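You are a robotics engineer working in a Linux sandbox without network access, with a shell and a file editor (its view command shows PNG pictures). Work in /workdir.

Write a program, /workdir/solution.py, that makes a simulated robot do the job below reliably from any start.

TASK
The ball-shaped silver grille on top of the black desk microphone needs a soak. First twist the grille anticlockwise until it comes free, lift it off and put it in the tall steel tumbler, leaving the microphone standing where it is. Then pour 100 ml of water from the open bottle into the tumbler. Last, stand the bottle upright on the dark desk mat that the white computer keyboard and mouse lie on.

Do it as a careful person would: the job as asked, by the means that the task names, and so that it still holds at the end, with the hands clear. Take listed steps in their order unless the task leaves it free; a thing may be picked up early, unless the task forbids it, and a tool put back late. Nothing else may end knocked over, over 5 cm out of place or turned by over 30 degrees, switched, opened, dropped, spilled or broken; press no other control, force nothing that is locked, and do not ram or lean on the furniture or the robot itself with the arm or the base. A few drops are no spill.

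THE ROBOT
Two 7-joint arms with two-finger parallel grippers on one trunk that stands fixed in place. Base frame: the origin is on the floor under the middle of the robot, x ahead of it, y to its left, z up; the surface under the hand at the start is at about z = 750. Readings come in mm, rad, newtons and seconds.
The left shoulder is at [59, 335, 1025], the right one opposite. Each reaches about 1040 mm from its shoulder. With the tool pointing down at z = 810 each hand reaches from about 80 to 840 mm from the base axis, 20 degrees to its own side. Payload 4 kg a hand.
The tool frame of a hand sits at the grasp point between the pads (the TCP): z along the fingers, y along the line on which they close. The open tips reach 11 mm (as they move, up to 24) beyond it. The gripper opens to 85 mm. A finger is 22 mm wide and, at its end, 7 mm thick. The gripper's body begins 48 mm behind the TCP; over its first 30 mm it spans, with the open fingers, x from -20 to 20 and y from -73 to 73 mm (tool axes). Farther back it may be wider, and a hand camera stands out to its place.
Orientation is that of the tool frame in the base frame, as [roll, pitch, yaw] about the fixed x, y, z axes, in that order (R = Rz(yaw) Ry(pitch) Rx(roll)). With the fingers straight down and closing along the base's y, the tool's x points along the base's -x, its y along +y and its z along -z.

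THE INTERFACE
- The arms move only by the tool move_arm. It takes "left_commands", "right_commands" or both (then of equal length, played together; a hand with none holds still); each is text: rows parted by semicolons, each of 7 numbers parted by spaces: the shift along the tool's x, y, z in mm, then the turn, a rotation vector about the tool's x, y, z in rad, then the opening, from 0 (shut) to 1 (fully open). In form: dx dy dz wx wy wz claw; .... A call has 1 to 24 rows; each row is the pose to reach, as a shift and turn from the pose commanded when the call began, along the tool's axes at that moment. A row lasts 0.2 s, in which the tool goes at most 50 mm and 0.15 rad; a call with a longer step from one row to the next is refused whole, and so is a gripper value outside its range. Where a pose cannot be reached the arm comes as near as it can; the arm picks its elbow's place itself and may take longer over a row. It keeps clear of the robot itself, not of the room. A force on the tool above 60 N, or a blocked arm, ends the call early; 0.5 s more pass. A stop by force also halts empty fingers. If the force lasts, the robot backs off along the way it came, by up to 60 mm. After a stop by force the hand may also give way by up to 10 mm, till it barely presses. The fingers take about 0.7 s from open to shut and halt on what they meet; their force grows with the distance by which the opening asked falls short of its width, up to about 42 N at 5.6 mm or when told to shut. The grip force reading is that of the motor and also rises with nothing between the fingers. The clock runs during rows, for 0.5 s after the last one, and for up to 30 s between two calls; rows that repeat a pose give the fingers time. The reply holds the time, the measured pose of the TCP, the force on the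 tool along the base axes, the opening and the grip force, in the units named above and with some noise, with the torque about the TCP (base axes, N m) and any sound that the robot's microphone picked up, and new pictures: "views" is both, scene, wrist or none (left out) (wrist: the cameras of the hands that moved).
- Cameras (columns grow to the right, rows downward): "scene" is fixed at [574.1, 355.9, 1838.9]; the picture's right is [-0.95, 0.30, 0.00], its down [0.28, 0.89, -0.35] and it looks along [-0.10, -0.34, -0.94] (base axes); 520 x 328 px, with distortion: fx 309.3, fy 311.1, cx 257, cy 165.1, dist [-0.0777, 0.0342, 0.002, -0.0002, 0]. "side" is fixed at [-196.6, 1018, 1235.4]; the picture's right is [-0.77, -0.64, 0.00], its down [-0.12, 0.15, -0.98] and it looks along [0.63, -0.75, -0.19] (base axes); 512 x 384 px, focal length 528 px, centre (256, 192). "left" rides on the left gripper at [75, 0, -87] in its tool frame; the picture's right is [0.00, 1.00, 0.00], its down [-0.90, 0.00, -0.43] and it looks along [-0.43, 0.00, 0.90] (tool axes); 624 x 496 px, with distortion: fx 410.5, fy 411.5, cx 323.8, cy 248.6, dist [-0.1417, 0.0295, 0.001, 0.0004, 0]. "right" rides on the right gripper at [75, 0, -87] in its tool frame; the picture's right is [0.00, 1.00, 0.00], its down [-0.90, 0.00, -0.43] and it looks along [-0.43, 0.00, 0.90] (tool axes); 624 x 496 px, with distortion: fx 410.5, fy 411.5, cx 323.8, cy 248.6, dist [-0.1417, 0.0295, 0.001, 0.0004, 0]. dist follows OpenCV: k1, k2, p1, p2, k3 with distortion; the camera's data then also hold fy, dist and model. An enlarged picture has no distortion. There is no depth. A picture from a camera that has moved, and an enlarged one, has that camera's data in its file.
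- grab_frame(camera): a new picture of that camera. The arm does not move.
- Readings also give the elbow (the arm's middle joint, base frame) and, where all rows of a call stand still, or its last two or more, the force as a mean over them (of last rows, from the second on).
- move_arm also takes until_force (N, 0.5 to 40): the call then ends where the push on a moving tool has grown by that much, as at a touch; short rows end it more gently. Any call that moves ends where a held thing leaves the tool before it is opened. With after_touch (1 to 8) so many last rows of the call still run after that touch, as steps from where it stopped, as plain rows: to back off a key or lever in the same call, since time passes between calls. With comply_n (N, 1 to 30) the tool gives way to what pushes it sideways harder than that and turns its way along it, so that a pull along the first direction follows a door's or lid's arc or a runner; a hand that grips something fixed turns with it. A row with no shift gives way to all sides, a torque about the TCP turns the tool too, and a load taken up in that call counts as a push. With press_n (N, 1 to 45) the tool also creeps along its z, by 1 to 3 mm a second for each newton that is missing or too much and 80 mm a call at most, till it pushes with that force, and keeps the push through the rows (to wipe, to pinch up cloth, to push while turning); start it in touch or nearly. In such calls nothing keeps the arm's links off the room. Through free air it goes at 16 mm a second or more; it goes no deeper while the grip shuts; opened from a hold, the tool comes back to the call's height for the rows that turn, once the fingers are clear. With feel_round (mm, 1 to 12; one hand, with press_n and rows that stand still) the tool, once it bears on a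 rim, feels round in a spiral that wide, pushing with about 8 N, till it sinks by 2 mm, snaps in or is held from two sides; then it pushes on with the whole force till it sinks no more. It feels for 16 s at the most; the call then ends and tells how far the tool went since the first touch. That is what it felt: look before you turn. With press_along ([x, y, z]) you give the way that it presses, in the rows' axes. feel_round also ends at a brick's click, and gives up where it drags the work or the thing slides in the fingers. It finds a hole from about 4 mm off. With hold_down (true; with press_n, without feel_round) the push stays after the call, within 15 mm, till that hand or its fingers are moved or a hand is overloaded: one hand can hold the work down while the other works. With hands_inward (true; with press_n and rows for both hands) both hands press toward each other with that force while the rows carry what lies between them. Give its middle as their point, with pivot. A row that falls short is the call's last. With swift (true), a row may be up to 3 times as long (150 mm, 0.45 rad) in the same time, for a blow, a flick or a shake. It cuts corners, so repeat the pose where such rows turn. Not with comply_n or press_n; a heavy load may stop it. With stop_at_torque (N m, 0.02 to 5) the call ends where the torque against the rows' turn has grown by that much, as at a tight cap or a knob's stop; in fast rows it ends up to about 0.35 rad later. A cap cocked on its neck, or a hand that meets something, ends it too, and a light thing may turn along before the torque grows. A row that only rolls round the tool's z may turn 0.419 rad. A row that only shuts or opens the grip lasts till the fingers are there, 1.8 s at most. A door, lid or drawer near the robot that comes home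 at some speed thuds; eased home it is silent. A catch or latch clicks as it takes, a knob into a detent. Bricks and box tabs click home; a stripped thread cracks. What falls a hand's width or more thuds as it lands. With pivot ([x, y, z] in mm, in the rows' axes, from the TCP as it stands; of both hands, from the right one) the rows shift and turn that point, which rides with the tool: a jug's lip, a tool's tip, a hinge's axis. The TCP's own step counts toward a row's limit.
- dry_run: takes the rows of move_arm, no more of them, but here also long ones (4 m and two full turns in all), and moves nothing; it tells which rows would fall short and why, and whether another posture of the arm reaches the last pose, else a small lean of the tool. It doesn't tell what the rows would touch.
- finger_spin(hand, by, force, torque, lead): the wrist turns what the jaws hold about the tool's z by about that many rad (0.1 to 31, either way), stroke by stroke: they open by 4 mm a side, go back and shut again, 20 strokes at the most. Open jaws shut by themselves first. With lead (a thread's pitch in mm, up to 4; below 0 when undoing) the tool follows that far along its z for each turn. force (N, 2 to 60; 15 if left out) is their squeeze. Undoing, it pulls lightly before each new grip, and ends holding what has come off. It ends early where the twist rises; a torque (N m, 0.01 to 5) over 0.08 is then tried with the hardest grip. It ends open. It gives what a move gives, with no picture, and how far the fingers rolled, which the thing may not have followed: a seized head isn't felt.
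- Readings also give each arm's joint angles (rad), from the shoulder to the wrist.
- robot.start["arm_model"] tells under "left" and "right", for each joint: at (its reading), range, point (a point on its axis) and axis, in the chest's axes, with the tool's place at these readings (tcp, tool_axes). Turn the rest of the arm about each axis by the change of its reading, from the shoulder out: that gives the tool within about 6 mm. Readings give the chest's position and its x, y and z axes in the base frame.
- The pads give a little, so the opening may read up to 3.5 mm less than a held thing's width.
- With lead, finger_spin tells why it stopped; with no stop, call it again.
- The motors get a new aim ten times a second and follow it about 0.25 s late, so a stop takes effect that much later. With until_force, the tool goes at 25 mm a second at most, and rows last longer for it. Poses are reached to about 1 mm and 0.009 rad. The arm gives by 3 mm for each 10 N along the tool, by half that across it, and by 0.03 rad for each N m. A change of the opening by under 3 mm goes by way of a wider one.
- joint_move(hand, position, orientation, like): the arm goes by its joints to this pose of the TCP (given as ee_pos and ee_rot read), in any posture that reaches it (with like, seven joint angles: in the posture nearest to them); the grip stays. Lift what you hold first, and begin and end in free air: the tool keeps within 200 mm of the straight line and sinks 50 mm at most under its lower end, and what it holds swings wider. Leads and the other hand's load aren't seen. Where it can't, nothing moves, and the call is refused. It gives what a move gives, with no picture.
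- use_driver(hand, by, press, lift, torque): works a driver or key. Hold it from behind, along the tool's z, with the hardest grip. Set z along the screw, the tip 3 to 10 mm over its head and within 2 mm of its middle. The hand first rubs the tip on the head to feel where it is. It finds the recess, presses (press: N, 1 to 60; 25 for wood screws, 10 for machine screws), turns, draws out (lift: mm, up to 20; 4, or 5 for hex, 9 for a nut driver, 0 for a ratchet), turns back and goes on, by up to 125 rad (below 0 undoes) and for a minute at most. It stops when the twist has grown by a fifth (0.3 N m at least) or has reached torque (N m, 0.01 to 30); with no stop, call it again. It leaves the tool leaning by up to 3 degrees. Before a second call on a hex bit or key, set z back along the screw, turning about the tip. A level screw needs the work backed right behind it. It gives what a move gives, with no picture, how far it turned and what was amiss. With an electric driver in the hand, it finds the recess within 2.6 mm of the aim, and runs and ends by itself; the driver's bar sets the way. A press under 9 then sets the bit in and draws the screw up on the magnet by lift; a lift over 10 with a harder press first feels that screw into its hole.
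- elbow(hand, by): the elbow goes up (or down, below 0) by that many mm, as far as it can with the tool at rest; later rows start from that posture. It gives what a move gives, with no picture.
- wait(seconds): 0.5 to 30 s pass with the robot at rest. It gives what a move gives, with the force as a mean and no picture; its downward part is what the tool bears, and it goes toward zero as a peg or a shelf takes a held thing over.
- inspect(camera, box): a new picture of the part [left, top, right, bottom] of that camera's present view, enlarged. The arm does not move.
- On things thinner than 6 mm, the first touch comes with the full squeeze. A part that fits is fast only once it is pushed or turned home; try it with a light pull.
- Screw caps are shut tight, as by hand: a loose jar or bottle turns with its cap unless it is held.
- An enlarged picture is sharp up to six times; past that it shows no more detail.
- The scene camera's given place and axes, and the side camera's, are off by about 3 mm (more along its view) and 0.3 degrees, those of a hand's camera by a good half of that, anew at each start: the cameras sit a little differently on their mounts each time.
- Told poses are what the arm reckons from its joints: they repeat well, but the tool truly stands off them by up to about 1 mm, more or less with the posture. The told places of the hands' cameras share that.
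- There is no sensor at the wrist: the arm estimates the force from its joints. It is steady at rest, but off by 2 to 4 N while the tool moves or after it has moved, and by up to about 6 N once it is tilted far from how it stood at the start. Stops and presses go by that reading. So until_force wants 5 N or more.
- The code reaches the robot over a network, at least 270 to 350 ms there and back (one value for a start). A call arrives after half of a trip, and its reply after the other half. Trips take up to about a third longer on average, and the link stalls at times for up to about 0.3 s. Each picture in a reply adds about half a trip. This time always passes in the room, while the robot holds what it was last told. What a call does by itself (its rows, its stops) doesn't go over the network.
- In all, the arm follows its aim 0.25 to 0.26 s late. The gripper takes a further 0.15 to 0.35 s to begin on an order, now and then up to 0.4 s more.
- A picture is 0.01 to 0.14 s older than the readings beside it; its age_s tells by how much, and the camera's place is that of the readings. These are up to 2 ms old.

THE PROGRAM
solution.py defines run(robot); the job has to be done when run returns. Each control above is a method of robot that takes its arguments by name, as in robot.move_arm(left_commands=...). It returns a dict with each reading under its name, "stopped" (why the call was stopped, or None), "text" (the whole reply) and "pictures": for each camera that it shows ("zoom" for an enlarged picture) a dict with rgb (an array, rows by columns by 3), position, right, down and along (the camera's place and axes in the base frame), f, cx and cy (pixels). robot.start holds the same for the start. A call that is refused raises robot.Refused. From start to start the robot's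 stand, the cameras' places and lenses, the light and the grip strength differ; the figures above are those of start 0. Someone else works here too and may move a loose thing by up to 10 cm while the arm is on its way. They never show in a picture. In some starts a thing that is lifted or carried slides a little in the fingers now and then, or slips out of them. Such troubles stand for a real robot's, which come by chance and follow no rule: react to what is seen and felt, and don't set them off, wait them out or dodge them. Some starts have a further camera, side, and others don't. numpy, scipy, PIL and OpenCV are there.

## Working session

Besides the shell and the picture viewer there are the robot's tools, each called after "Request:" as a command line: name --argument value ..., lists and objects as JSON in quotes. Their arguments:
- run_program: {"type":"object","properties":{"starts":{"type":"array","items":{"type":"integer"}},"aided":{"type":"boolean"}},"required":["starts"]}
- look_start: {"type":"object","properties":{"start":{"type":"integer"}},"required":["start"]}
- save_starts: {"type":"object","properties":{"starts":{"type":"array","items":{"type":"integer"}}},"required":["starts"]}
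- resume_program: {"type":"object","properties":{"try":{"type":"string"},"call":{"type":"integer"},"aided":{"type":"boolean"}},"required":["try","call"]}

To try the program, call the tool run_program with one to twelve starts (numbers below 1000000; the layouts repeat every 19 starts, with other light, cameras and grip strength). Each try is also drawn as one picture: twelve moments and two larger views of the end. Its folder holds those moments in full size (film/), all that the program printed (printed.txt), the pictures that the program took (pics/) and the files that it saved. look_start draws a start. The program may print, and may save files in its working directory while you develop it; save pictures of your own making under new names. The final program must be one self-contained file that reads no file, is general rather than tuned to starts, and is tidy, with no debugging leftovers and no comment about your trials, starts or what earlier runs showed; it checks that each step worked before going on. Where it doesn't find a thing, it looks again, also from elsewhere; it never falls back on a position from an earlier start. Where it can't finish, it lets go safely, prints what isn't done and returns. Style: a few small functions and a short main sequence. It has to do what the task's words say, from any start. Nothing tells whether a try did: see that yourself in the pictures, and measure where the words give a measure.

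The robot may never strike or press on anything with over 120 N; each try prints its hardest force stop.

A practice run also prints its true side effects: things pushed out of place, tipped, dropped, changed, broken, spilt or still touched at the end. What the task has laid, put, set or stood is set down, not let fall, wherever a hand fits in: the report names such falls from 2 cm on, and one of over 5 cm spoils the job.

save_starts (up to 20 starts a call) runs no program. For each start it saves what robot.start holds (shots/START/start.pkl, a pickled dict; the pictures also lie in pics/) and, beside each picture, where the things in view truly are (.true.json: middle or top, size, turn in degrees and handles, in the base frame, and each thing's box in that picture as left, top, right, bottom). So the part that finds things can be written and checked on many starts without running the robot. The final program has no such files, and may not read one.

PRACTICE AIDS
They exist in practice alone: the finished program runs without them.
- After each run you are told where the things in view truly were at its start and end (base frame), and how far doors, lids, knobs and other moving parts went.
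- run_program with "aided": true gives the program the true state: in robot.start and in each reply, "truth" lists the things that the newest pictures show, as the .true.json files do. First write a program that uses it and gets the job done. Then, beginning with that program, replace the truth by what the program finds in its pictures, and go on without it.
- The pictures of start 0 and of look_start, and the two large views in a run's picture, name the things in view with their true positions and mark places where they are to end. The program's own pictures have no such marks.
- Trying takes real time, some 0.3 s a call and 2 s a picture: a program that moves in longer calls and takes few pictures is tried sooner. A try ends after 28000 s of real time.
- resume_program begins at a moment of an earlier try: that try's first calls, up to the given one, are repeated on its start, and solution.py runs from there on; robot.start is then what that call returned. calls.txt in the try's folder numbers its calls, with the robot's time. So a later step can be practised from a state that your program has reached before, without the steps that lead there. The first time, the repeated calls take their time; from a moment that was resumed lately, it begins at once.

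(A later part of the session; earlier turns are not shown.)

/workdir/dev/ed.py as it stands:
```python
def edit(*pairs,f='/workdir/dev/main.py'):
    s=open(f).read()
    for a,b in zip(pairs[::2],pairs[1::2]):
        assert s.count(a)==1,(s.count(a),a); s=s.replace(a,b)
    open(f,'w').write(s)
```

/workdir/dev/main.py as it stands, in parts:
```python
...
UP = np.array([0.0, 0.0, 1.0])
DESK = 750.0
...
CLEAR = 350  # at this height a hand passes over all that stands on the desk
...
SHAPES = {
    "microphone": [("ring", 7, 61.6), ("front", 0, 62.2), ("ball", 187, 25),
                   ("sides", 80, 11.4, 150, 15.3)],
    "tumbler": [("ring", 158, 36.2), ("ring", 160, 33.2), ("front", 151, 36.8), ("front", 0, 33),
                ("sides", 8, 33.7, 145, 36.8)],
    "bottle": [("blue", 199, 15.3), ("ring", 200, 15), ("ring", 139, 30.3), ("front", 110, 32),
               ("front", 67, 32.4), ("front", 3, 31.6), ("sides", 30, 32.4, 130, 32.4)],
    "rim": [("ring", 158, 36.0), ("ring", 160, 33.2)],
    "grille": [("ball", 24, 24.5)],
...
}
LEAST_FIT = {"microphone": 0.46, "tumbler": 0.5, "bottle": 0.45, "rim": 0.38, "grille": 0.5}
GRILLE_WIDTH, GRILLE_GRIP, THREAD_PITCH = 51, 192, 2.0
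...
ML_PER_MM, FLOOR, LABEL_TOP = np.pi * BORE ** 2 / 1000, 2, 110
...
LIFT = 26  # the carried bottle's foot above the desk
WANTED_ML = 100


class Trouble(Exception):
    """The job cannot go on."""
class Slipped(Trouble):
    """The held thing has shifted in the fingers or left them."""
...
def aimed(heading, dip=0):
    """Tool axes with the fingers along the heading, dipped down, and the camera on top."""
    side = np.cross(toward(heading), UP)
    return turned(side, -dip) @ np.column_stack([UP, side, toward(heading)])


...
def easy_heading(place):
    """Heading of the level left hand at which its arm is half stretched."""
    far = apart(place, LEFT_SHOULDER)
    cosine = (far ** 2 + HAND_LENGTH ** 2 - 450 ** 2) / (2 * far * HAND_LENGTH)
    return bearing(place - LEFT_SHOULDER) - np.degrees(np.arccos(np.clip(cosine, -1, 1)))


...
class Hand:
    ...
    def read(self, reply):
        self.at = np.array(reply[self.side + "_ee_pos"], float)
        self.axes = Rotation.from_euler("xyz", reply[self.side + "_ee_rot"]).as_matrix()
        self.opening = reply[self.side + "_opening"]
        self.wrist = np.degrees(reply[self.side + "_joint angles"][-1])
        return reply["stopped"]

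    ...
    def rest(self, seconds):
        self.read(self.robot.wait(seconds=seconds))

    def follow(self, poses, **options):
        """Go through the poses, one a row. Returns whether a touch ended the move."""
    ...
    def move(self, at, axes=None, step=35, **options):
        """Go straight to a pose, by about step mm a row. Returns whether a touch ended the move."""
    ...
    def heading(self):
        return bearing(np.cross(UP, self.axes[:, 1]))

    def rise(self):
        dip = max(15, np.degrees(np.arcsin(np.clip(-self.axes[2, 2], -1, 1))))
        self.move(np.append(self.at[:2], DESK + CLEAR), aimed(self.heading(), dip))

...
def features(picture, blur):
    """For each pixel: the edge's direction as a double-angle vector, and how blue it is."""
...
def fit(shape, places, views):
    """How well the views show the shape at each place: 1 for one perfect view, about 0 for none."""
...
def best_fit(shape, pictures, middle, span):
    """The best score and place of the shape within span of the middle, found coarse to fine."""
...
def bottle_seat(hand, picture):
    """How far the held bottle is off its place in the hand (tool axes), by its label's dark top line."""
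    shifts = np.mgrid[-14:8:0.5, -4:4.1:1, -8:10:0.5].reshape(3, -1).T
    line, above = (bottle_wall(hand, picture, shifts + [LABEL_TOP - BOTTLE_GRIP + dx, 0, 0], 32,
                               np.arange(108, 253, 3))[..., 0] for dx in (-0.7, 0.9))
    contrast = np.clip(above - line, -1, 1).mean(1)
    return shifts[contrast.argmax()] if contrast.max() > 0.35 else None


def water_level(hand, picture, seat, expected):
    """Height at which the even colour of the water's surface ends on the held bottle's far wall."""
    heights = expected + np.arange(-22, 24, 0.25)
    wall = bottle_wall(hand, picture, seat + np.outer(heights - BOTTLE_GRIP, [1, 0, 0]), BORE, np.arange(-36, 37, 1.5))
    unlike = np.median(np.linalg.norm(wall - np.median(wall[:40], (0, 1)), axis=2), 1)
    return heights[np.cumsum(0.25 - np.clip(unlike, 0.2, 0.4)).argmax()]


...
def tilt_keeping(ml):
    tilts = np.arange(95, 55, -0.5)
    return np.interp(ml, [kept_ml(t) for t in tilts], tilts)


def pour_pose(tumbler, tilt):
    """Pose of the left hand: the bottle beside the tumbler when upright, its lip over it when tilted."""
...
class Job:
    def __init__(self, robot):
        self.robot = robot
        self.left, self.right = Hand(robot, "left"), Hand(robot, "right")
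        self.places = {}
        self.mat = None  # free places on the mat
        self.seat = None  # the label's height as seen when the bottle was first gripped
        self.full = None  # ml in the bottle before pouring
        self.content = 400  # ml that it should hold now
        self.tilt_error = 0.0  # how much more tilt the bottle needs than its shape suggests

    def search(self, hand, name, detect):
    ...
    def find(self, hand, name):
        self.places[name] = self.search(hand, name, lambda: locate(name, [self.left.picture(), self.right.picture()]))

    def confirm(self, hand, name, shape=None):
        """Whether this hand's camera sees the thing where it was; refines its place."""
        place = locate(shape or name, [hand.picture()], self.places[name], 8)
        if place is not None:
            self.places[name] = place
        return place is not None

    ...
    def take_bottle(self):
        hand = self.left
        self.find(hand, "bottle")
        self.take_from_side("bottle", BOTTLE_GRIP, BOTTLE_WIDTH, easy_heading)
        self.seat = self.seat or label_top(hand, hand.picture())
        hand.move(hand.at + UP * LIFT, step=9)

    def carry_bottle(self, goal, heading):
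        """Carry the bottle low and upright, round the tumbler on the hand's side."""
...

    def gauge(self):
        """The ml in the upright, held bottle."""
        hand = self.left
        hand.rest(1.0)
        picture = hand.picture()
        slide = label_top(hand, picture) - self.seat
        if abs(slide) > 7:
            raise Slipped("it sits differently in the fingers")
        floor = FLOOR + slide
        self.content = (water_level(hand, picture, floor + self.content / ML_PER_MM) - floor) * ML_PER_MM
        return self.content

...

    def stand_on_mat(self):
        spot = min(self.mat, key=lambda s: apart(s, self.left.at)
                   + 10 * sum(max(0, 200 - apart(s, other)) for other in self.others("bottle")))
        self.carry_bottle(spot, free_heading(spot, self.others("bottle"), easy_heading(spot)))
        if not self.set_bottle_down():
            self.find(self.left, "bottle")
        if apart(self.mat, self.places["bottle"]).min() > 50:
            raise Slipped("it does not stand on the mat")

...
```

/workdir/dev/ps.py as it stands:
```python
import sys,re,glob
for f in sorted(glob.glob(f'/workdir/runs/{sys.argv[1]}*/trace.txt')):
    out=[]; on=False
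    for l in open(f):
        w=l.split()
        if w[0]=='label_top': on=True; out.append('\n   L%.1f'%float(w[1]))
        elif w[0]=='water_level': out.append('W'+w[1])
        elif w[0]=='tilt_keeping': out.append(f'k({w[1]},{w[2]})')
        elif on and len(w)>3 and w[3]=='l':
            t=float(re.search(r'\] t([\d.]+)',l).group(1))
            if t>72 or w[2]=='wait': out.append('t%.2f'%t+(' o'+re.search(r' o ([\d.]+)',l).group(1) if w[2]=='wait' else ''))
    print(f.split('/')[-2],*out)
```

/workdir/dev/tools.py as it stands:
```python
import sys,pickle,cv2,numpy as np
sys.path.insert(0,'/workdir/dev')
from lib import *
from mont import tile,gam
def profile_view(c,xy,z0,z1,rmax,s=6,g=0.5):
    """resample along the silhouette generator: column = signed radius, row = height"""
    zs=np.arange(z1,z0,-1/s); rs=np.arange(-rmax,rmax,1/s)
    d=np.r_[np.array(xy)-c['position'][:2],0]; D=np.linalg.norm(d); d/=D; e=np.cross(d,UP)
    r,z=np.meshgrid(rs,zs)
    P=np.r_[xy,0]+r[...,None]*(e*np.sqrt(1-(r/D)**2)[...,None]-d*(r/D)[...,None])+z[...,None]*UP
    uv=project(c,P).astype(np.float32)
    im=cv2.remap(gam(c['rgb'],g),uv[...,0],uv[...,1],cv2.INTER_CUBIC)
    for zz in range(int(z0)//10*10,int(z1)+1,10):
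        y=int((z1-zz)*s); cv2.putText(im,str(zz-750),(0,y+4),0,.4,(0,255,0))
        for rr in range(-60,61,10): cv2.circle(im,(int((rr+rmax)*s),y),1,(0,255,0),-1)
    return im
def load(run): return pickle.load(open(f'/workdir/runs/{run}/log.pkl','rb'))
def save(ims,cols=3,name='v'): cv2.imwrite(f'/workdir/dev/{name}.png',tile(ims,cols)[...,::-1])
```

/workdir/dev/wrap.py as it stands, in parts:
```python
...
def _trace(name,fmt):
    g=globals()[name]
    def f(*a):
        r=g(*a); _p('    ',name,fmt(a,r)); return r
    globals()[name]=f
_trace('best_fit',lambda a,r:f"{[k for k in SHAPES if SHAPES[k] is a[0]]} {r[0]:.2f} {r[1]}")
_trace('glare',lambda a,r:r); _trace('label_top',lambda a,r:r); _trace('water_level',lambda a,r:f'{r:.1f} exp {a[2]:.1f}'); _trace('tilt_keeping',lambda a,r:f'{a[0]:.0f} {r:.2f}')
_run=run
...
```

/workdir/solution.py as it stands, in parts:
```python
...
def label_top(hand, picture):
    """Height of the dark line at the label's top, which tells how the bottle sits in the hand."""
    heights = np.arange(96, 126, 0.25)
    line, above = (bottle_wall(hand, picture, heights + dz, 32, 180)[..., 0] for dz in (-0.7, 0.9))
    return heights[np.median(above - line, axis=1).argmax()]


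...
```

```bash
cd /workdir/dev; cat > /tmp/e.py <<'E'
import sys; sys.path.insert(0,'/workdir/dev')
from ed import edit
s=open('/workdir/dev/main.py').read()
old=s[s.index('    def gauge(self):'):s.index('    def stand_on_mat')]
edit(old,'''    def check_seat(self):
        """A picture of the held bottle and its seat in the hand, which must not have changed."""
        picture = self.left.picture()
        seat = bottle_seat(self.left, picture)
        if self.seat is None:
            self.seat = seat
        if seat is None or np.abs(seat - self.seat).max() > 5.5:
            raise Slipped("it sits differently in the fingers")
        return picture, seat

    def gauge(self):
        """Measure the ml in the upright, held bottle."""
        self.left.rest(1.0)
        level = water_level(self.left, *self.check_seat(), FLOOR + self.content / ML_PER_MM)
        self.content = (level - FLOOR) * ML_PER_MM
        self.full = self.full or self.content

    def tip_bottle(self, ml, extra):
        """Tilt the bottle so far that about this much runs out, and right it. Returns the tilt, if it poured."""
        hand, tumbler = self.left, self.places["tumbler"]
        try:
            hand.follow([pour_pose(tumbler, t) for t in np.linspace(5, 70, 14)])
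            self.check_seat()
            if not self.confirm(self.right, "tumbler", "covered tumbler"):
                return None
            self.content -= ml
            tilt = tilt_keeping(self.content) + extra
            hand.follow([pour_pose(tumbler, t) for t in np.linspace(70, tilt - 1, 14)])
            hand.move(*pour_pose(tumbler, tilt))
            hand.rest(5.0)
            return hand.tilt()
        finally:
            hand.follow([pour_pose(tumbler, t) for t in hand.tilt() * (1 - np.linspace(0, 1, 21)[1:] ** 1.3)])

    def pour_rest(self):
        """Pour in rounds, each corrected by the level that the last one left."""
        tilt, extra = None, 0.5
        for _ in range(7):
            if not self.confirm(self.right, "tumbler"):
                self.find(self.right, "tumbler")
            tumbler = self.places["tumbler"]
            self.carry_bottle(pour_pose(tumbler, 0)[0], easy_heading(tumbler))
            self.gauge()
            missing = WANTED_ML - (self.full - self.content)
            if missing < DRIBBLE:
                print(f"Poured {self.full - self.content:.0f} ml.")
                return
            if tilt:
                extra = np.clip(tilt - tilt_keeping(self.content), -4, 4)
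            share = min(missing, 65) if missing > 25 else missing - DRIBBLE
            tilt = self.confirm(self.right, "tumbler") and self.tip_bottle(share, extra)
        raise Trouble("too little water comes out")

''',
'''        self.seat = self.seat or label_top(hand, hand.picture())
        hand.move(hand.at + UP * LIFT, step=9)
''','''        self.seat = None
        self.check_seat()
        hand.move(hand.at + UP * LIFT, step=9)
        self.check_seat()
''',
'''        self.tilt_error = 0.0  # how much more tilt the bottle needs than its shape suggests
''','',
'''# the label's height as seen when the bottle was first gripped''','''# how the bottle sat in the hand when it was gripped''',
'''WANTED_ML = 100
''','''WANTED_ML = 100
DRIBBLE = 6  # ml that run out when a tilt is merely repeated
''',
'''    def rise(self):''','''    def tilt(self):
        return np.degrees(np.arccos(np.clip(self.axes[2, 0], -1, 1)))

    def rise(self):''',
'''        dip = max(15, np.degrees(np.arcsin(np.clip(-self.axes[2, 2], -1, 1))))
        self.move(np.append(self.at[:2], DESK + CLEAR), aimed(self.heading(), dip))''','''        self.move(np.append(self.at[:2], DESK + CLEAR), aimed(self.heading(), max(15, self.tilt())))''',
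'''    return shifts[contrast.argmax()] if contrast.max() > 0.35 else None
''','''    if contrast.max() < 0.42:
        return None
    return np.average(shifts, 0, np.maximum(contrast - 0.9 * contrast.max(), 0))
''',
'''    "rim": [''','''    "covered tumbler": [("front", 158, 36.2), ("front", 151, 36.8), ("front", 0, 33), ("sides", 8, 33.7, 145, 36.8)],
    "rim": [''',
'''"rim": 0.38,''','''"covered tumbler": 0.45, "rim": 0.38,''',
'np.mgrid[-14:8:0.5, -4:4.1:1, -8:10:0.5]','np.mgrid[-14:8:0.5, -6:6.1:1, -6:13:0.5]')
edit("_trace('label_top',lambda a,r:r)","_trace('bottle_seat',lambda a,r:r)","exp {a[2]:.1f}","exp {a[3]:.1f}",f='/workdir/dev/wrap.py')
edit("""if w[0]=='label_top': on=True; out.append('\\n   L%.1f'%float(w[1]))""","""if w[0]=='bottle_seat': on=True; v=re.findall(r'-?[\\d.]+',l); out.append('S%s,%s'%(v[0],v[2]) if v else 'SNone')
        elif 'covered' in l: out.append('c'+w[3])""","out.append('W'+w[1])","out.append('\\n   W'+w[1])","""elif w[0]=='tilt_keeping': out.append(f'k({w[1]},{w[2]})')""","","if t>72 or w[2]=='wait'","if t>72 and w[2]=='wait'",f='/workdir/dev/ps.py')
E
python /tmp/e.py; cd ..; cat dev/main.py dev/wrap.py > solution.py; python -c "import ast;ast.parse(open('solution.py').read())"
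```

```text
(no output)
```

Request:
run_program --starts '[18,19,20,21,22,23,25,28]' --aided true

```text
start 18: the program ran to its end; ended at 219 s after 93 calls; force stops 0; side effects: none; picture: runs/011_start18/film.png
truly, at the start (base frame, mm): desk microphone middle [520.0, -230.0, 840.0], turned -90.0 degrees; water bottle middle [520.0, 150.0, 856.0], turned -90.0 degrees; steel tumbler middle [550.0, 0.0, 830.0], turned -90.0 degrees; desk mat middle [816.0, 255.0, 751.0], turned -91.0 degrees; microphone grille middle [520.0, -230.0, 939.0], turned -90.0 degrees; lid middle [450.0, 250.0, 756.0], turned -90.0 degrees; microphone plug middle [400.0, -150.0, 759.0], turned 0.0 degrees
truly, at the end (base frame, mm): desk microphone middle [520.0, -230.0, 840.0], turned -90.0 degrees; water bottle middle [751.0, 90.0, 859.0], turned -44.0 degrees; steel tumbler middle [550.0, 0.0, 830.0], turned -90.0 degrees; desk mat middle [816.0, 255.0, 751.0], turned -91.0 degrees; microphone plug middle [400.0, -150.0, 759.0], turned 0.0 degrees; microphone grille middle [551.0, -4.0, 775.0], turned 117.0 degrees; microphone lead middle [523.0, -291.0, 768.0]; arrow right key middle [858.0, 151.0, 759.0], slid to -0.0 (shut 0.0, open 2.0); arrow down key middle [859.0, 170.0, 759.0], slid to -0.0 (shut 0.0, open 2.0); number pad zero key middle [858.0, 120.0, 759.0], slid to -0.0 (shut 0.0, open 2.0); arrow left key middle [859.0, 189.0, 759.0], slid to -0.0 (shut 0.0, open 2.0); number pad point key middle [858.0, 92.0, 759.0], slid to -0.0 (shut 0.0, open 2.0); right ctrl key middle [859.0, 216.0, 759.0], slid to -0.0 (shut 0.0, open 2.0); number pad comma key middle [858.0, 73.0, 759.0], slid to -0.0 (shut 0.0, open 2.0); arrow up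 key middle [877.0, 170.0, 760.0], slid to -0.0 (shut 0.0, open 2.0); number pad one key middle [877.0, 129.0, 760.0], slid to -0.0 (shut 0.0, open 2.0)
truly, parts that move: number pad comma key slides from 0 (shut) to 2 (open) mm: -0 at the start, -0 to -0 on the way, -0 at the end; number pad point key slides from 0 (shut) to 2 (open) mm: -0 at the start, -0 to -0 on the way, -0 at the end; number pad zero key slides from 0 (shut) to 2 (open) mm: -0 at the start, -0 to -0 on the way, -0 at the end; number pad three key slides from 0 (shut) to 2 (open) mm: -0 at the start, -0 to -0 on the way, -0 at the end; arrow right key slides from 0 (shut) to 2 (open) mm: -0 at the start, -0 to -0 on the way, -0 at the end; number pad two key slides from 0 (shut) to 2 (open) mm: -0 at the start, -0 to -0 on the way, -0 at the end; number pad one key slides from 0 (shut) to 2 (open) mm: -0 at the start, -0 to -0 on the way, -0 at the end; menu key slides from 0 (shut) to 2 (open) mm: -0 at the start, -0 to -0 on the way, -0 at the end
Poured 101 ml.
Done.
calls 93 pics 35 real 730

start 19: the program ran to its end; ended at 218 s after 92 calls; force stops 0; side effects: none; picture: runs/011_start19/film.png
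truly, at the start (base frame, mm): desk microphone middle [470.0, -180.0, 840.0], turned -90.0 degrees; water bottle middle [470.0, 200.0, 856.0], turned -90.0 degrees; steel tumbler middle [500.0, 50.0, 830.0], turned -90.0 degrees; desk mat middle [766.0, 305.0, 751.0], turned -91.0 degrees; microphone grille middle [470.0, -180.0, 939.0], turned -90.0 degrees; lid middle [400.0, 300.0, 756.0], turned -90.0 degrees; microphone plug middle [350.0, -100.0, 759.0], turned 0.0 degrees; microphone lead middle [473.0, -241.0, 768.0]
truly, at the end (base frame, mm): desk microphone middle [469.0, -180.0, 840.0], turned -90.0 degrees; water bottle middle [700.0, 138.0, 859.0], turned -51.0 degrees; steel tumbler middle [500.0, 49.0, 830.0], turned -90.0 degrees; desk mat middle [766.0, 305.0, 751.0], turned -91.0 degrees; microphone grille middle [495.0, 42.0, 782.0], turned -167.0 degrees; microphone plug middle [350.0, -100.0, 759.0], turned 0.0 degrees; microphone lead middle [473.0, -241.0, 768.0]; arrow down key middle [809.0, 220.0, 759.0], slid to -0.0 (shut 0.0, open 2.0); arrow right key middle [808.0, 201.0, 759.0], slid to -0.0 (shut 0.0, open 2.0); arrow left key middle [809.0, 239.0, 759.0], slid to -0.0 (shut 0.0, open 2.0); number pad zero key middle [808.0, 170.0, 759.0], slid to -0.0 (shut 0.0, open 2.0); right ctrl key middle [809.0, 266.0, 759.0], slid to -0.0 (shut 0.0, open 2.0); number pad point key middle [808.0, 142.0, 759.0], slid to -0.0 (shut 0.0, open 2.0); menu key middle [809.0, 293.0, 759.0], slid to -0.0 (shut 0.0, open 2.0); arrow up key middle [827.0, 220.0, 760.0], slid to -0.0 (shut 0.0, open 2.0); number pad one key middle [827.0, 179.0, 760.0], slid to -0.0 (shut 0.0, open 2.0)
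truly, parts that move: number pad comma key slides from 0 (shut) to 2 (open) mm: -0 at the start, -0 to -0 on the way, -0 at the end; number pad point key slides from 0 (shut) to 2 (open) mm: -0 at the start, -0 to -0 on the way, -0 at the end; number pad ok key slides from 0 (shut) to 2 (open) mm: -0 at the start, -0 to -0 on the way, -0 at the end; number pad zero key slides from 0 (shut) to 2 (open) mm: -0 at the start, -0 to -0 on the way, -0 at the end; number pad three key slides from 0 (shut) to 2 (open) mm: -0 at the start, -0 to -0 on the way, -0 at the end; arrow right key slides from 0 (shut) to 2 (open) mm: -0 at the start, -0 to -0 on the way, -0 at the end; number pad two key slides from 0 (shut) to 2 (open) mm: -0 at the start, -0 to -0 on the way, -0 at the end; menu key slides from 0 (shut) to 2 (open) mm: -0 at the start, -0 to -0 on the way, -0 at the end
Poured 97 ml.
Done.
calls 92 pics 35 real 704

start 20: the program ran to its end; ended at 220 s after 91 calls; force stops 0; side effects: none; picture: runs/011_start20/film.png
truly, at the start (base frame, mm): desk microphone middle [520.0, -280.0, 840.0], turned -90.0 degrees; water bottle middle [520.0, 100.0, 856.0], turned -90.0 degrees; steel tumbler middle [550.0, -50.0, 830.0], turned -90.0 degrees; desk mat middle [816.0, 205.0, 751.0], turned -91.0 degrees; microphone grille middle [520.0, -280.0, 939.0], turned -90.0 degrees; lid middle [450.0, 200.0, 756.0], turned -90.0 degrees
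truly, at the end (base frame, mm): desk microphone middle [520.0, -279.0, 840.0], turned -90.0 degrees; water bottle middle [754.0, 29.0, 859.0], turned -36.0 degrees; steel tumbler middle [550.0, -50.0, 830.0], turned -90.0 degrees; desk mat middle [816.0, 205.0, 751.0], turned -91.0 degrees; microphone plug middle [400.0, -200.0, 759.0], turned 0.0 degrees; microphone grille middle [547.0, -46.0, 775.0], turned -151.0 degrees; microphone lead middle [523.0, -340.0, 768.0]; number pad zero key middle [858.0, 70.0, 759.0], slid to -0.0 (shut 0.0, open 2.0); arrow down key middle [859.0, 120.0, 759.0], slid to -0.0 (shut 0.0, open 2.0); number pad point key middle [858.0, 42.0, 759.0], slid to -0.0 (shut 0.0, open 2.0); arrow left key middle [859.0, 139.0, 759.0], slid to -0.0 (shut 0.0, open 2.0); number pad comma key middle [858.0, 23.0, 759.0], slid to -0.0 (shut 0.0, open 2.0); right ctrl key middle [859.0, 166.0, 759.0], slid to -0.0 (shut 0.0, open 2.0); number pad one key middle [877.0, 79.0, 760.0], slid to -0.0 (shut 0.0, open 2.0); number pad two key middle [877.0, 60.0, 760.0], slid to -0.0 (shut 0.0, open 2.0); arrow up key middle [877.0, 120.0, 760.0], slid to -0.0 (shut 0.0, open 2.0)
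truly, parts that move: number pad zero key slides from 0 (shut) to 2 (open) mm: -0 at the start, -0 to -0 on the way, -0 at the end; mouse button slides from 0 (shut) to 1 (open) mm: -0 at the start, -0 to -0 on the way, -0 at the end; right ctrl key slides from 0 (shut) to 2 (open) mm: -0 at the start, -0 to -0 on the way, -0 at the end; menu key slides from 0 (shut) to 2 (open) mm: -0 at the start, -0 to -0 on the way, -0 at the end; number pad slash key slides from 0 (shut) to 2 (open) mm: -0 at the start, -0 to -0 on the way, -0 at the end; right shift key slides from 0 (shut) to 2 (open) mm: -0 at the start, -0 to -0 on the way, -0 at the end; del key slides from 0 (shut) to 2 (open) mm: -0 at the start, -0 to -0 on the way, -0 at the end; right alt key slides from 0 (shut) to 2 (open) mm: -0 at the start, -0 to -0 on the way, -0 at the end
Poured 99 ml.
Done.
calls 91 pics 33 real 674

start 21: the program ran to its end; ended at 212 s after 91 calls; force stops 0; side effects: none; picture: runs/011_start21/film.png
truly, at the start (base frame, mm): desk microphone middle [520.0, -230.0, 840.0], turned -90.0 degrees; water bottle middle [520.0, 150.0, 856.0], turned -90.0 degrees; steel tumbler middle [550.0, 0.0, 830.0], turned -90.0 degrees; desk mat middle [816.0, 255.0, 751.0], turned -91.0 degrees; microphone grille middle [520.0, -230.0, 939.0], turned -90.0 degrees; lid middle [450.0, 250.0, 756.0], turned -90.0 degrees; microphone plug middle [400.0, -149.0, 759.0], turned 0.0 degrees
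truly, at the end (base frame, mm): desk microphone middle [520.0, -230.0, 840.0], turned -90.0 degrees; water bottle middle [756.0, 84.0, 859.0], turned -43.0 degrees; steel tumbler middle [550.0, 0.0, 830.0], turned -90.0 degrees; desk mat middle [816.0, 255.0, 751.0], turned -91.0 degrees; microphone grille middle [551.0, 0.0, 777.0], turned -180.0 degrees; microphone plug middle [400.0, -149.0, 759.0], turned 0.0 degrees; microphone lead middle [523.0, -291.0, 768.0]; arrow right key middle [858.0, 152.0, 759.0], slid to -0.0 (shut 0.0, open 2.0); arrow down key middle [859.0, 170.0, 759.0], slid to -0.0 (shut 0.0, open 2.0); number pad zero key middle [858.0, 120.0, 759.0], slid to -0.0 (shut 0.0, open 2.0); arrow left key middle [859.0, 189.0, 759.0], slid to -0.0 (shut 0.0, open 2.0); number pad point key middle [858.0, 92.0, 759.0], slid to -0.0 (shut 0.0, open 2.0); right ctrl key middle [859.0, 216.0, 759.0], slid to -0.0 (shut 0.0, open 2.0); number pad comma key middle [858.0, 73.0, 759.0], slid to -0.0 (shut 0.0, open 2.0); number pad one key middle [877.0, 129.0, 760.0], slid to -0.0 (shut 0.0, open 2.0); arrow up key middle [877.0, 170.0, 760.0], slid to -0.0 (shut 0.0, open 2.0)
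truly, parts that move: number pad comma key slides from 0 (shut) to 2 (open) mm: -0 at the start, -0 to -0 on the way, -0 at the end; number pad point key slides from 0 (shut) to 2 (open) mm: -0 at the start, -0 to -0 on the way, -0 at the end; number pad ok key slides from 0 (shut) to 2 (open) mm: -0 at the start, -0 to -0 on the way, -0 at the end; number pad zero key slides from 0 (shut) to 2 (open) mm: -0 at the start, -0 to -0 on the way, -0 at the end; number pad three key slides from 0 (shut) to 2 (open) mm: -0 at the start, -0 to -0 on the way, -0 at the end; arrow right key slides from 0 (shut) to 2 (open) mm: -0 at the start, -0 to -0 on the way, -0 at the end; number pad two key slides from 0 (shut) to 2 (open) mm: -0 at the start, -0 to -0 on the way, -0 at the end; menu key slides from 0 (shut) to 2 (open) mm: -0 at the start, -0 to -0 on the way, -0 at the end
Poured 96 ml.
Done.
calls 91 pics 33 real 660

start 22: the program ran to its end; ended at 215 s after 92 calls; force stops 0; side effects: none; picture: runs/011_start22/film.png
truly, at the start (base frame, mm): desk microphone middle [470.0, -180.0, 840.0], turned -90.0 degrees; water bottle middle [470.0, 200.0, 856.0], turned -90.0 degrees; steel tumbler middle [500.0, 50.0, 830.0], turned -90.0 degrees; desk mat middle [766.0, 305.0, 751.0], turned -91.0 degrees; microphone grille middle [470.0, -180.0, 939.0], turned -90.0 degrees; microphone plug middle [350.0, -100.0, 759.0], turned 0.0 degrees; lid middle [400.0, 300.0, 756.0], turned -90.0 degrees; microphone lead middle [473.0, -241.0, 768.0]
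truly, at the end (base frame, mm): desk microphone middle [469.0, -180.0, 840.0], turned -90.0 degrees; water bottle middle [695.0, 142.0, 859.0], turned -51.0 degrees; steel tumbler middle [500.0, 50.0, 830.0], turned -90.0 degrees; desk mat middle [766.0, 305.0, 751.0], turned -91.0 degrees; microphone plug middle [350.0, -100.0, 759.0], turned 0.0 degrees; microphone grille middle [504.0, 45.0, 775.0], turned -127.0 degrees; microphone lead middle [473.0, -241.0, 768.0]; arrow down key middle [809.0, 220.0, 759.0], slid to -0.0 (shut 0.0, open 2.0); arrow right key middle [808.0, 201.0, 759.0], slid to -0.0 (shut 0.0, open 2.0); arrow left key middle [809.0, 239.0, 759.0], slid to -0.0 (shut 0.0, open 2.0); right ctrl key middle [809.0, 266.0, 759.0], slid to -0.0 (shut 0.0, open 2.0); number pad zero key middle [808.0, 170.0, 759.0], slid to -0.0 (shut 0.0, open 2.0); menu key middle [809.0, 293.0, 759.0], slid to -0.0 (shut 0.0, open 2.0); number pad point key middle [808.0, 142.0, 759.0], slid to -0.0 (shut 0.0, open 2.0); arrow up key middle [827.0, 220.0, 760.0], slid to -0.0 (shut 0.0, open 2.0); number pad one key middle [827.0, 179.0, 760.0], slid to -0.0 (shut 0.0, open 2.0)
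truly, parts that move: number pad comma key slides from 0 (shut) to 2 (open) mm: -0 at the start, -0 to -0 on the way, -0 at the end; number pad point key slides from 0 (shut) to 2 (open) mm: -0 at the start, -0 to -0 on the way, -0 at the end; number pad ok key slides from 0 (shut) to 2 (open) mm: -0 at the start, -0 to -0 on the way, -0 at the end; number pad zero key slides from 0 (shut) to 2 (open) mm: -0 at the start, -0 to -0 on the way, -0 at the end; number pad three key slides from 0 (shut) to 2 (open) mm: -0 at the start, -0 to -0 on the way, -0 at the end; arrow right key slides from 0 (shut) to 2 (open) mm: -0 at the start, -0 to -0 on the way, -0 at the end; number pad two key slides from 0 (shut) to 2 (open) mm: -0 at the start, -0 to -0 on the way, -0 at the end; menu key slides from 0 (shut) to 2 (open) mm: -0 at the start, -0 to -0 on the way, -0 at the end
Poured 101 ml.
Done.
calls 92 pics 35 real 705

start 23: the program ran to its end; ended at 295 s after 166 calls; force stops 0; side effects: none; picture: runs/011_start23/film.png
truly, at the start (base frame, mm): desk microphone middle [520.0, -280.0, 840.0], turned -90.0 degrees; water bottle middle [520.0, 100.0, 856.0], turned -90.0 degrees; steel tumbler middle [550.0, -50.0, 830.0], turned -90.0 degrees; desk mat middle [816.0, 205.0, 751.0], turned -91.0 degrees; microphone grille middle [520.0, -280.0, 939.0], turned -90.0 degrees; lid middle [450.0, 200.0, 756.0], turned -90.0 degrees
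truly, at the end (base frame, mm): desk microphone middle [519.0, -280.0, 840.0], turned -90.0 degrees; water bottle middle [670.0, -34.0, 859.0], turned -96.0 degrees; steel tumbler middle [550.0, -49.0, 830.0], turned -90.0 degrees; desk mat middle [816.0, 205.0, 751.0], turned -91.0 degrees; microphone lead middle [522.0, -341.0, 768.0]; lid middle [450.0, 200.0, 756.0], turned -90.0 degrees; microphone plug middle [400.0, -200.0, 759.0], turned 0.0 degrees; microphone grille middle [546.0, -50.0, 775.0], turned 172.0 degrees; right ctrl key middle [859.0, 166.0, 759.0], slid to -0.0 (shut 0.0, open 2.0); menu key middle [859.0, 193.0, 759.0], slid to -0.0 (shut 0.0, open 2.0); arrow left key middle [859.0, 139.0, 759.0], slid to -0.0 (shut 0.0, open 2.0); right alt key middle [860.0, 221.0, 759.0], slid to -0.0 (shut 0.0, open 2.0); arrow down key middle [859.0, 120.0, 759.0], slid to -0.0 (shut 0.0, open 2.0); arrow right key middle [858.0, 101.0, 759.0], slid to -0.0 (shut 0.0, open 2.0); right shift key middle [878.0, 177.0, 760.0], slid to -0.0 (shut 0.0, open 2.0); slash key middle [878.0, 212.0, 760.0], slid to -0.0 (shut 0.0, open 2.0)
truly, parts that move: number pad comma key slides from 0 (shut) to 2 (open) mm: -0 at the start, -0 to -0 on the way, -0 at the end; number pad point key slides from 0 (shut) to 2 (open) mm: -0 at the start, -0 to -0 on the way, -0 at the end; number pad ok key slides from 0 (shut) to 2 (open) mm: -0 at the start, -0 to -0 on the way, -0 at the end; number pad zero key slides from 0 (shut) to 2 (open) mm: -0 at the start, -0 to -0 on the way, -0 at the end; number pad three key slides from 0 (shut) to 2 (open) mm: -0 at the start, -0 to -0 on the way, -0 at the end; arrow right key slides from 0 (shut) to 2 (open) mm: -0 at the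 start, -0 to -0 on the way, -0 at the end; number pad two key slides from 0 (shut) to 2 (open) mm: -0 at the start, -0 to -0 on the way, -0 at the end; menu key slides from 0 (shut) to 2 (open) mm: -0 at the start, -0 to -0 on the way, -0 at the end
The bottle slipped: it sits differently in the fingers
The bottle slipped: it sits differently in the fingers
The bottle slipped: it sits differently in the fingers
Stopped: the bottle could not be gripped. Not done: pour the water, stand the bottle on the mat.
calls 166 pics 66 real 678

start 25: the program ran to its end; ended at 277 s after 135 calls; force stops 0; side effects: none; picture: runs/011_start25/film.png
truly, at the start (base frame, mm): desk microphone middle [470.0, -180.0, 840.0], turned -90.0 degrees; water bottle middle [470.0, 200.0, 856.0], turned -90.0 degrees; steel tumbler middle [500.0, 50.0, 830.0], turned -90.0 degrees; desk mat middle [766.0, 305.0, 751.0], turned -91.0 degrees; microphone grille middle [470.0, -180.0, 939.0], turned -90.0 degrees; microphone lead middle [473.0, -241.0, 768.0]; microphone plug middle [350.0, -100.0, 759.0], turned 0.0 degrees
truly, at the end (base frame, mm): desk microphone middle [469.0, -181.0, 840.0], turned -90.0 degrees; water bottle middle [697.0, 140.0, 859.0], turned -40.0 degrees; steel tumbler middle [500.0, 50.0, 830.0], turned -90.0 degrees; desk mat middle [766.0, 305.0, 751.0], turned -91.0 degrees; microphone grille middle [495.0, 49.0, 778.0], turned -170.0 degrees; microphone plug middle [350.0, -100.0, 759.0], turned 0.0 degrees; microphone lead middle [472.0, -241.0, 768.0]; arrow down key middle [809.0, 220.0, 759.0], slid to -0.0 (shut 0.0, open 2.0); arrow right key middle [808.0, 201.0, 759.0], slid to -0.0 (shut 0.0, open 2.0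); arrow left key middle [809.0, 239.0, 759.0], slid to -0.0 (shut 0.0, open 2.0); right ctrl key middle [809.0, 266.0, 759.0], slid to -0.0 (shut 0.0, open 2.0); number pad zero key middle [808.0, 170.0, 759.0], slid to -0.0 (shut 0.0, open 2.0); menu key middle [809.0, 293.0, 759.0], slid to -0.0 (shut 0.0, open 2.0); number pad point key middle [808.0, 142.0, 759.0], slid to -0.0 (shut 0.0, open 2.0); arrow up key middle [827.0, 220.0, 760.0], slid to -0.0 (shut 0.0, open 2.0); number pad one key middle [827.0, 179.0, 760.0], slid to -0.0 (shut 0.0, open 2.0)
truly, parts that move: number pad comma key slides from 0 (shut) to 2 (open) mm: -0 at the start, -0 to -0 on the way, -0 at the end; number pad point key slides from 0 (shut) to 2 (open) mm: -0 at the start, -0 to -0 on the way, -0 at the end; number pad ok key slides from 0 (shut) to 2 (open) mm: -0 at the start, -0 to -0 on the way, -0 at the end; number pad zero key slides from 0 (shut) to 2 (open) mm: -0 at the start, -0 to -0 on the way, -0 at the end; number pad three key slides from 0 (shut) to 2 (open) mm: -0 at the start, -0 to -0 on the way, -0 at the end; arrow right key slides from 0 (shut) to 2 (open) mm: -0 at the start, -0 to -0 on the way, -0 at the end; number pad two key slides from 0 (shut) to 2 (open) mm: -0 at the start, -0 to -0 on the way, -0 at the end; menu key slides from 0 (shut) to 2 (open) mm: -0 at the start, -0 to -0 on the way, -0 at the end
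The bottle slipped: it sits differently in the fingers
The bottle slipped: it sits differently in the fingers
Poured 99 ml.
Done.
calls 135 pics 51 real 795

start 28: the program ran to its end; ended at 212 s after 92 calls; force stops 0; side effects: none; picture: runs/011_start28/film.png
truly, at the start (base frame, mm): desk microphone middle [470.0, -180.0, 840.0], turned -90.0 degrees; water bottle middle [470.0, 200.0, 856.0], turned -90.0 degrees; steel tumbler middle [500.0, 50.0, 830.0], turned -90.0 degrees; desk mat middle [766.0, 305.0, 751.0], turned -91.0 degrees; microphone grille middle [470.0, -180.0, 939.0], turned -90.0 degrees; microphone lead middle [473.0, -241.0, 768.0]; microphone plug middle [350.0, -100.0, 759.0], turned 0.0 degrees; lid middle [400.0, 300.0, 756.0], turned -90.0 degrees
truly, at the end (base frame, mm): desk microphone middle [469.0, -181.0, 840.0], turned -90.0 degrees; water bottle middle [703.0, 137.0, 859.0], turned -51.0 degrees; steel tumbler middle [500.0, 49.0, 830.0], turned -90.0 degrees; desk mat middle [766.0, 305.0, 751.0], turned -91.0 degrees; microphone plug middle [350.0, -100.0, 759.0], turned 0.0 degrees; microphone grille middle [501.0, 55.0, 777.0], turned -166.0 degrees; microphone lead middle [472.0, -242.0, 768.0]; arrow down key middle [809.0, 220.0, 759.0], slid to -0.0 (shut 0.0, open 2.0); arrow right key middle [808.0, 201.0, 759.0], slid to -0.0 (shut 0.0, open 2.0); arrow left key middle [809.0, 239.0, 759.0], slid to -0.0 (shut 0.0, open 2.0); number pad zero key middle [808.0, 170.0, 759.0], slid to -0.0 (shut 0.0, open 2.0); right ctrl key middle [809.0, 266.0, 759.0], slid to -0.0 (shut 0.0, open 2.0); number pad point key middle [808.0, 142.0, 759.0], slid to -0.0 (shut 0.0, open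 2.0); menu key middle [809.0, 293.0, 759.0], slid to -0.0 (shut 0.0, open 2.0); arrow up key middle [827.0, 220.0, 760.0], slid to -0.0 (shut 0.0, open 2.0); number pad one key middle [827.0, 179.0, 760.0], slid to -0.0 (shut 0.0, open 2.0)
truly, parts that move: number pad comma key slides from 0 (shut) to 2 (open) mm: -0 at the start, -0 to -0 on the way, -0 at the end; number pad point key slides from 0 (shut) to 2 (open) mm: -0 at the start, -0 to -0 on the way, -0 at the end; number pad ok key slides from 0 (shut) to 2 (open) mm: -0 at the start, -0 to -0 on the way, -0 at the end; number pad zero key slides from 0 (shut) to 2 (open) mm: -0 at the start, -0 to -0 on the way, -0 at the end; number pad three key slides from 0 (shut) to 2 (open) mm: -0 at the start, -0 to -0 on the way, -0 at the end; arrow right key slides from 0 (shut) to 2 (open) mm: -0 at the start, -0 to -0 on the way, -0 at the end; number pad two key slides from 0 (shut) to 2 (open) mm: -0 at the start, -0 to -0 on the way, -0 at the end; menu key slides from 0 (shut) to 2 (open) mm: -0 at the start, -0 to -0 on the way, -0 at the end
Poured 106 ml.
Done.
calls 92 pics 35 real 654
```

```bash
cd /workdir/dev; python ps.py 011; cat > tr.sh <<'E'
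#!/bin/bash
# tr.sh run from to
sed -n "/^$2 /,/^$3 /p" /workdir/runs/$1/trace.txt | grep -v -E "tilt_k${4}" | sed 's/ q \[[^]]*\]//; s/ F \[[^]]*\]//; s/  */ /g; s/move_a //; s/best_fit//; s/\.0,/,/g; s/\.0]/]/g; s/TRUE [a-z]* /T /; s/(left hand).*//; s/ 750\. *]/]/' | awk '/^[0-9]+ [0-9]/{printf "\n"} {printf "%s", $0}'; echo
E
chmod +x tr.sh; ./tr.sh 011_start23 52 128 '|grille|tumbler'
```

```text
011_start18 S-4.,5.7 S-4.7,6. S-4.4,5.9 
   W139.6 S-3.4,6.4 c0.61 t80.72 o60.0 S-4.7,6.3 
   W122.9 S-6.5,7.9 c0.61 t83.30 o60.0 S-4.9,6.1 
   W105.6
011_start19 S0.1,1.7 S0.5,1.7 S0.6,1.6 
   W137.6 S0.9,1.3 c0.59 t81.29 o61.1 S0.6,1.7 
   W118.1 S-1.3,3.2 c0.63 t83.01 o61.1 S-0.2,1.9 
   W104.8
011_start20 S-4.8,7.6 S-3.9,7.6 S-4.7,7.7 
   W139.6 S-5.3,8.7 c0.71 t81.00 o60.0 S-5.,7.9 
   W121.9 S-4.1,7.7 c0.70 t83.12 o60.0 S-5.1,7.5 
   W106.3
011_start21 S-3.3,5. S-3.7,5.7 S-3.7,5.7 
   W137.8 S-2.,4.9 c0.67 t81.12 o60.8 S-3.4,5.4 
   W116.1 S-2.8,5.7 c0.66 t82.78 o60.8 S-4.7,5.9 
   W105.3
011_start22 S-2.8,3.6 S-2.9,4.7 S-2.6,4. 
   W138.3 S0.1,2.2 c0.56 t81.18 o60.9 S-3.9,4.5 
   W119.9 S-3.1,3.9 c0.59 t83.41 o60.9 S-4.,4.2 
   W104.3
011_start23 S-1.9,3.9 SNone S-1.6,3.6 SNone S-1.9,3.3 S-1.7,3.3 S-2.6,3.3 
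   W139.6 S-2.5,2.8 c0.62 t80.72 o59.2 S-7.9,2.5
011_start25 S0.1,2.6 SNone S-0.8,2.7 SNone S0.1,1.9 S-0.1,2. S-0.2,1.9 
   W138.3 S0.3,2. c0.70 t80.89 o60.9 S-1.5,1.5 
   W121.6 S-3.9,2. c0.69 t83.30 o60.0 S-3.2,0.9 
   W105.1
011_start28 S0.1,1.8 S-0.1,1.9 S-0.4,2.2 
   W139.6 S1.1,1.6 c0.60 t81.12 o59.9 S-1.6,3. 
   W120.1 S1.,1.4 c0.63 t83.30 o59.9 S-0.7,2.4 
   W103.8

52 132 l [520.4 99.1 855.5] t0.22 o 60.5 32.9  T bottle [520, 99, 857] 053 pic left bottle_seat [-1.9 0. 3.9]
54 135 l [520.3 98.5 882.1] t0.33 o 60.1 32.2  T bottle [520, 100, 857] 055 pic left bottle_seat None
56 136 l [520.4 98.9 882.1] t0.01 o 60.1 32.2  T bottle [520, 101, 857] 0
57 138 l [519.9 98.6 882.1] t0.22 o 60.1 32.2 stopped in row 4  T bottle [520, 100, 857] 0
58 139 wait l [519.8 98.7 882.2] t0.01 o 60.1 32.1 
59 141 l [520. 98.5 882.2] t0.01 o 85.2 0.0  T bottle [519, 101, 856] 0
60 142 l [514.8 198.8 881.6] t0.01 o 85.2 0.0 61 pic left  ['bottle'] 0.73 [518.8 98.7]
62 145 l [ 515. 198.1 1100.4] t14.89 o 85.2 0.2 63 pic left64 pic right  ['bottle'] 0.73 [519. 98.8]
65 149 joint_ l [ 512.6 228.6 1099.9] t14.77 o 85.2 0.0 66 pic left  ['bottle'] 0.72 [519.5 98.8]
67 151 l [512.9 204.1 879.5] t3.20 o 85.2 0.1 68 pic left  ['bottle'] 0.73 [518.8 97.8]
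69 153 l [516. 159.7 875.4] t0.10 o 85.2 0.1 70 pic left  ['bottle'] 0.63 [519.2 98.8]
71 155 l [519.5 99. 855.4] t0.10 o 85.2 0.0 
72 156 l [519.5 99.3 854.9] t0.22 o 85.2 0.0 
73 158 l [519.2 99.4 855. ] t0.01 o 60.1 33.0  T bottle [519, 100, 857] 074 pic left bottle_seat [-1.6 0. 3.6]
75 161 l [519.7 99.1 879.5] t0.22 o 59.5 33.1  T bottle [520, 101, 859] 076 pic left bottle_seat None
77 163 l [519.8 99. 879.6] t0.22 o 59.5 32.9 
78 165 l [519.8 99.3 877.2] t0.01 o 59.5 32.6 stopped in row 6  T bottle [520, 101, 856] 0
79 166 wait l [519.8 99.3 877.2] t0.01 o 59.5 32.7 
80 168 l [519.4 98.3 877.2] t0.01 o 85.2 0.1 
81 170 l [514.1 198.6 877.1] t0.01 o 85.2 0.1 82 pic left  ['bottle'] 0.66 [519.8 98.3]
83 174 l [ 514.2 198.9 1099.4] t15.11 o 85.2 0.0 84 pic left85 pic right  ['bottle'] 0.73 [519.2 99.5]
86 177 joint_ l [ 512.9 229.1 1100. ] t15.11 o 85.2 0.0 87 pic left  ['bottle'] 0.74 [520.2 99.]
88 180 l [514.5 204. 879.1] t3.14 o 85.2 0.1 89 pic left  ['bottle'] 0.71 [520. 98.2]
90 182 l [517.1 159.9 875.8] t0.39 o 85.2 0.1 91 pic left  ['bottle'] 0.63 [519.8 98.5]
92 184 l [519.1 98.2 855. ] t0.39 o 85.2 0.0 
93 185 l [520.9 98.8 855.1] t0.22 o 85.2 0.0 
94 187 l [520.5 98.9 855. ] t0.10 o 59.5 32.6  T bottle [520, 100, 857] 095 pic left bottle_seat [-1.9 0. 3.3]
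96 189 l [520.9 98.9 881. ] t0.33 o 59.5 32.5  T bottle [521, 100, 883] 097 pic left bottle_seat [-1.7 0. 3.3]98 pic right T bottle [521, 100, 882] 0
99 196 l [669.3 -32.1 881. ] t0.27 o 59.2 31.2  T bottle [669, -31, 882] 0
100 198 wait l [669.4 -31.9 881.1] t0.27 o 59.2 31.1 101 pic left bottle_seat [-2.6 1. 3.3] water_level 139.6 exp 137.1102 pic right
103 203 l [660.9 -33.7 906.3] t70.00 o 59.2 31.5  T bottle [660, -32, 907] 70104 pic left T bottle [660, -32, 906] 70 bottle_seat [-2.5 1. 2.8]105 pic right
106 207 l [664.4 -32.7 923.3] t80.09 o 59.2 31.7  T bottle [663, -32, 924] 80
107 208 l [664.2 -32.4 925.2] t80.72 o 59.2 31.9  T bottle [663, -31, 926] 81
108 214 wait l [664.2 -32.5 925.2] t80.72 o 59.2 31.0 
109 220 l [669.3 -32.3 882.3] t0.10 o 58.3 29.0  T bottle [669, -30, 880] 2110 pic right
111 222 l [669.1 -32.1 880.3] t0.10 o 58.3 29.5  T bottle [669, -30, 878] 2
112 224 wait l [669.1 -32.1 880.4] t0.05 o 58.3 29.0 113 pic left bottle_seat [-7.9 0. 2.5]
114 225 l [669.1 -32.1 880.4] t0.10 o 58.3 29.1 
115 229 l [669.4 -32.5 862.9] t0.22 o 58.3 29.5 stopped in row 14  T bottle [669, -31, 860] 2
116 230 wait l [669.4 -32.6 862.8] t0.27 o 58.3 29.2 
117 232 l [669. -32.5 862.8] t0.10 o 85.2 0.2  T bottle [670, -34, 859] 0
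118 234 l [654.2 66.5 862.5] t0.10 o 85.2 0.1 119 pic left  ['bottle'] 0.41 [671.4 -39.9]
120 236 l [ 653.6 65.9 1100.3] t15.11 o 85.2 0.1 121 pic left122 pic right  ['bottle'] 0.57 [670. -37.2]
123 240 joint_ l [ 639.6 89.4 1100.7] t14.89 o 85.2 0.1 124 pic left  ['bottle'] 0.61 [670.2 -37.2]
125 243 l [645.9 65.1 880.4] t3.14 o 85.2 0.0 126 pic left  ['bottle'] 0.42 [671.8 -38.2]
127 244 l [642.7 78.8 880. ] t3.03 o 85.2 0.2 
128 247 l [ 642.7 79.7 1098. ] t15.11 o 85.2 0.2 
```

```bash
cd /workdir/dev; cat > b1.py <<'E'
from g2 import *
import glob,re
def shots(pat,name):
    for f in sorted(glob.glob(f'/workdir/runs/{pat}/trace.txt')):
        run=f.split('/')[-2]; L=None; ks=[]
        for l in open(f):
            w=l.split()
            if w[1]=='pic': ks.append((w[0],w[2]))
            elif w[0]=='best_fit':
                if f"['{name}']" in l and len(ks)==1:
                    L=L or dict(load(run)); v=[float(x) for x in re.findall(r'-?[\d.]+',l)]
                    yield run,ks[0][0],L[ks[0][0]]['pictures'][ks[0][1]],v[0],np.array(v[1:])
                ks=[]
            elif w[0]!='TRUE': ks=[]
if __name__=='__main__':
    D=[d for d in shots('01[01]*','bottle') if d[2]['position'][2]<1000]
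    for d in D:
        if d[4][0]>600: d[4][2]=753
    print(len(D))
    V=[[(d[2],Mn.features(d[2],1.0))] for d in D]
    for kind,h,r in (('blue',199,15.3),('ring',200,15),('ring',139,30.3),('front',110,32),('front',67,32.4),('front',3,31.6),('ring',212,13),('front',192,16)):
        print(kind,h,np.array([np.mean([Mn.fit([(kind,h+dh,r)],d[4][None],v)[0] for d,v in zip(D,V)]) for dh in range(-4,5)]).round(2))
    base=Mn.SHAPES['bottle']; nw=[s for s in base if s[1]!=139]
    for nm,sh in (('base',base),('nowater',nw)):
        t=np.array([Mn.best_fit(sh,[d[2]],d[4],4)[0] for d in D]); m=np.array([d[4][2]>751 for d in D])
        f=np.array([Mn.best_fit(sh,[d[2]],d[4]+o,8)[0] for d in D[::5] for o in ([40,0,0],[-40,0,0],[0,-40,0],[0,-80,0],[0,35,0],[70,-50,0])])
        print(nm,'desk',np.percentile(t[~m],[0,10,50]),'mat',np.percentile(t[m],[0,10,50]),'false',np.percentile(f,[50,90,100]))
E
time python b1.py
```

```text
68
blue 199 [0.16 0.31 0.56 0.9  1.33 1.44 1.34 1.03 0.53]
ring 200 [0.35 0.4  0.41 0.37 0.38 0.5  0.47 0.3  0.18]
ring 139 [0.16 0.23 0.3  0.4  0.49 0.39 0.18 0.08 0.05]
front 110 [0.24 0.46 0.37 0.52 0.7  0.56 0.55 0.25 0.1 ]
front 67 [0.74 0.7  0.6  0.58 0.54 0.4  0.26 0.19 0.16]
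front 3 [0.25 0.3  0.36 0.4  0.42 0.43 0.41 0.4  0.38]
ring 212 [0.07 0.05 0.08 0.07 0.09 0.12 0.14 0.09 0.04]
front 192 [0.03 0.06 0.07 0.14 0.13 0.11 0.13 0.23 0.32]
base desk [0.492 0.558 0.663] mat [0.413 0.42  0.606] false [0.212 0.486 0.595]
nowater desk [0.469 0.548 0.653] mat [0.409 0.481 0.718] false [0.229 0.608 0.738]
real	0m38.754s
user	0m34.632s
sys	0m2.282s
```

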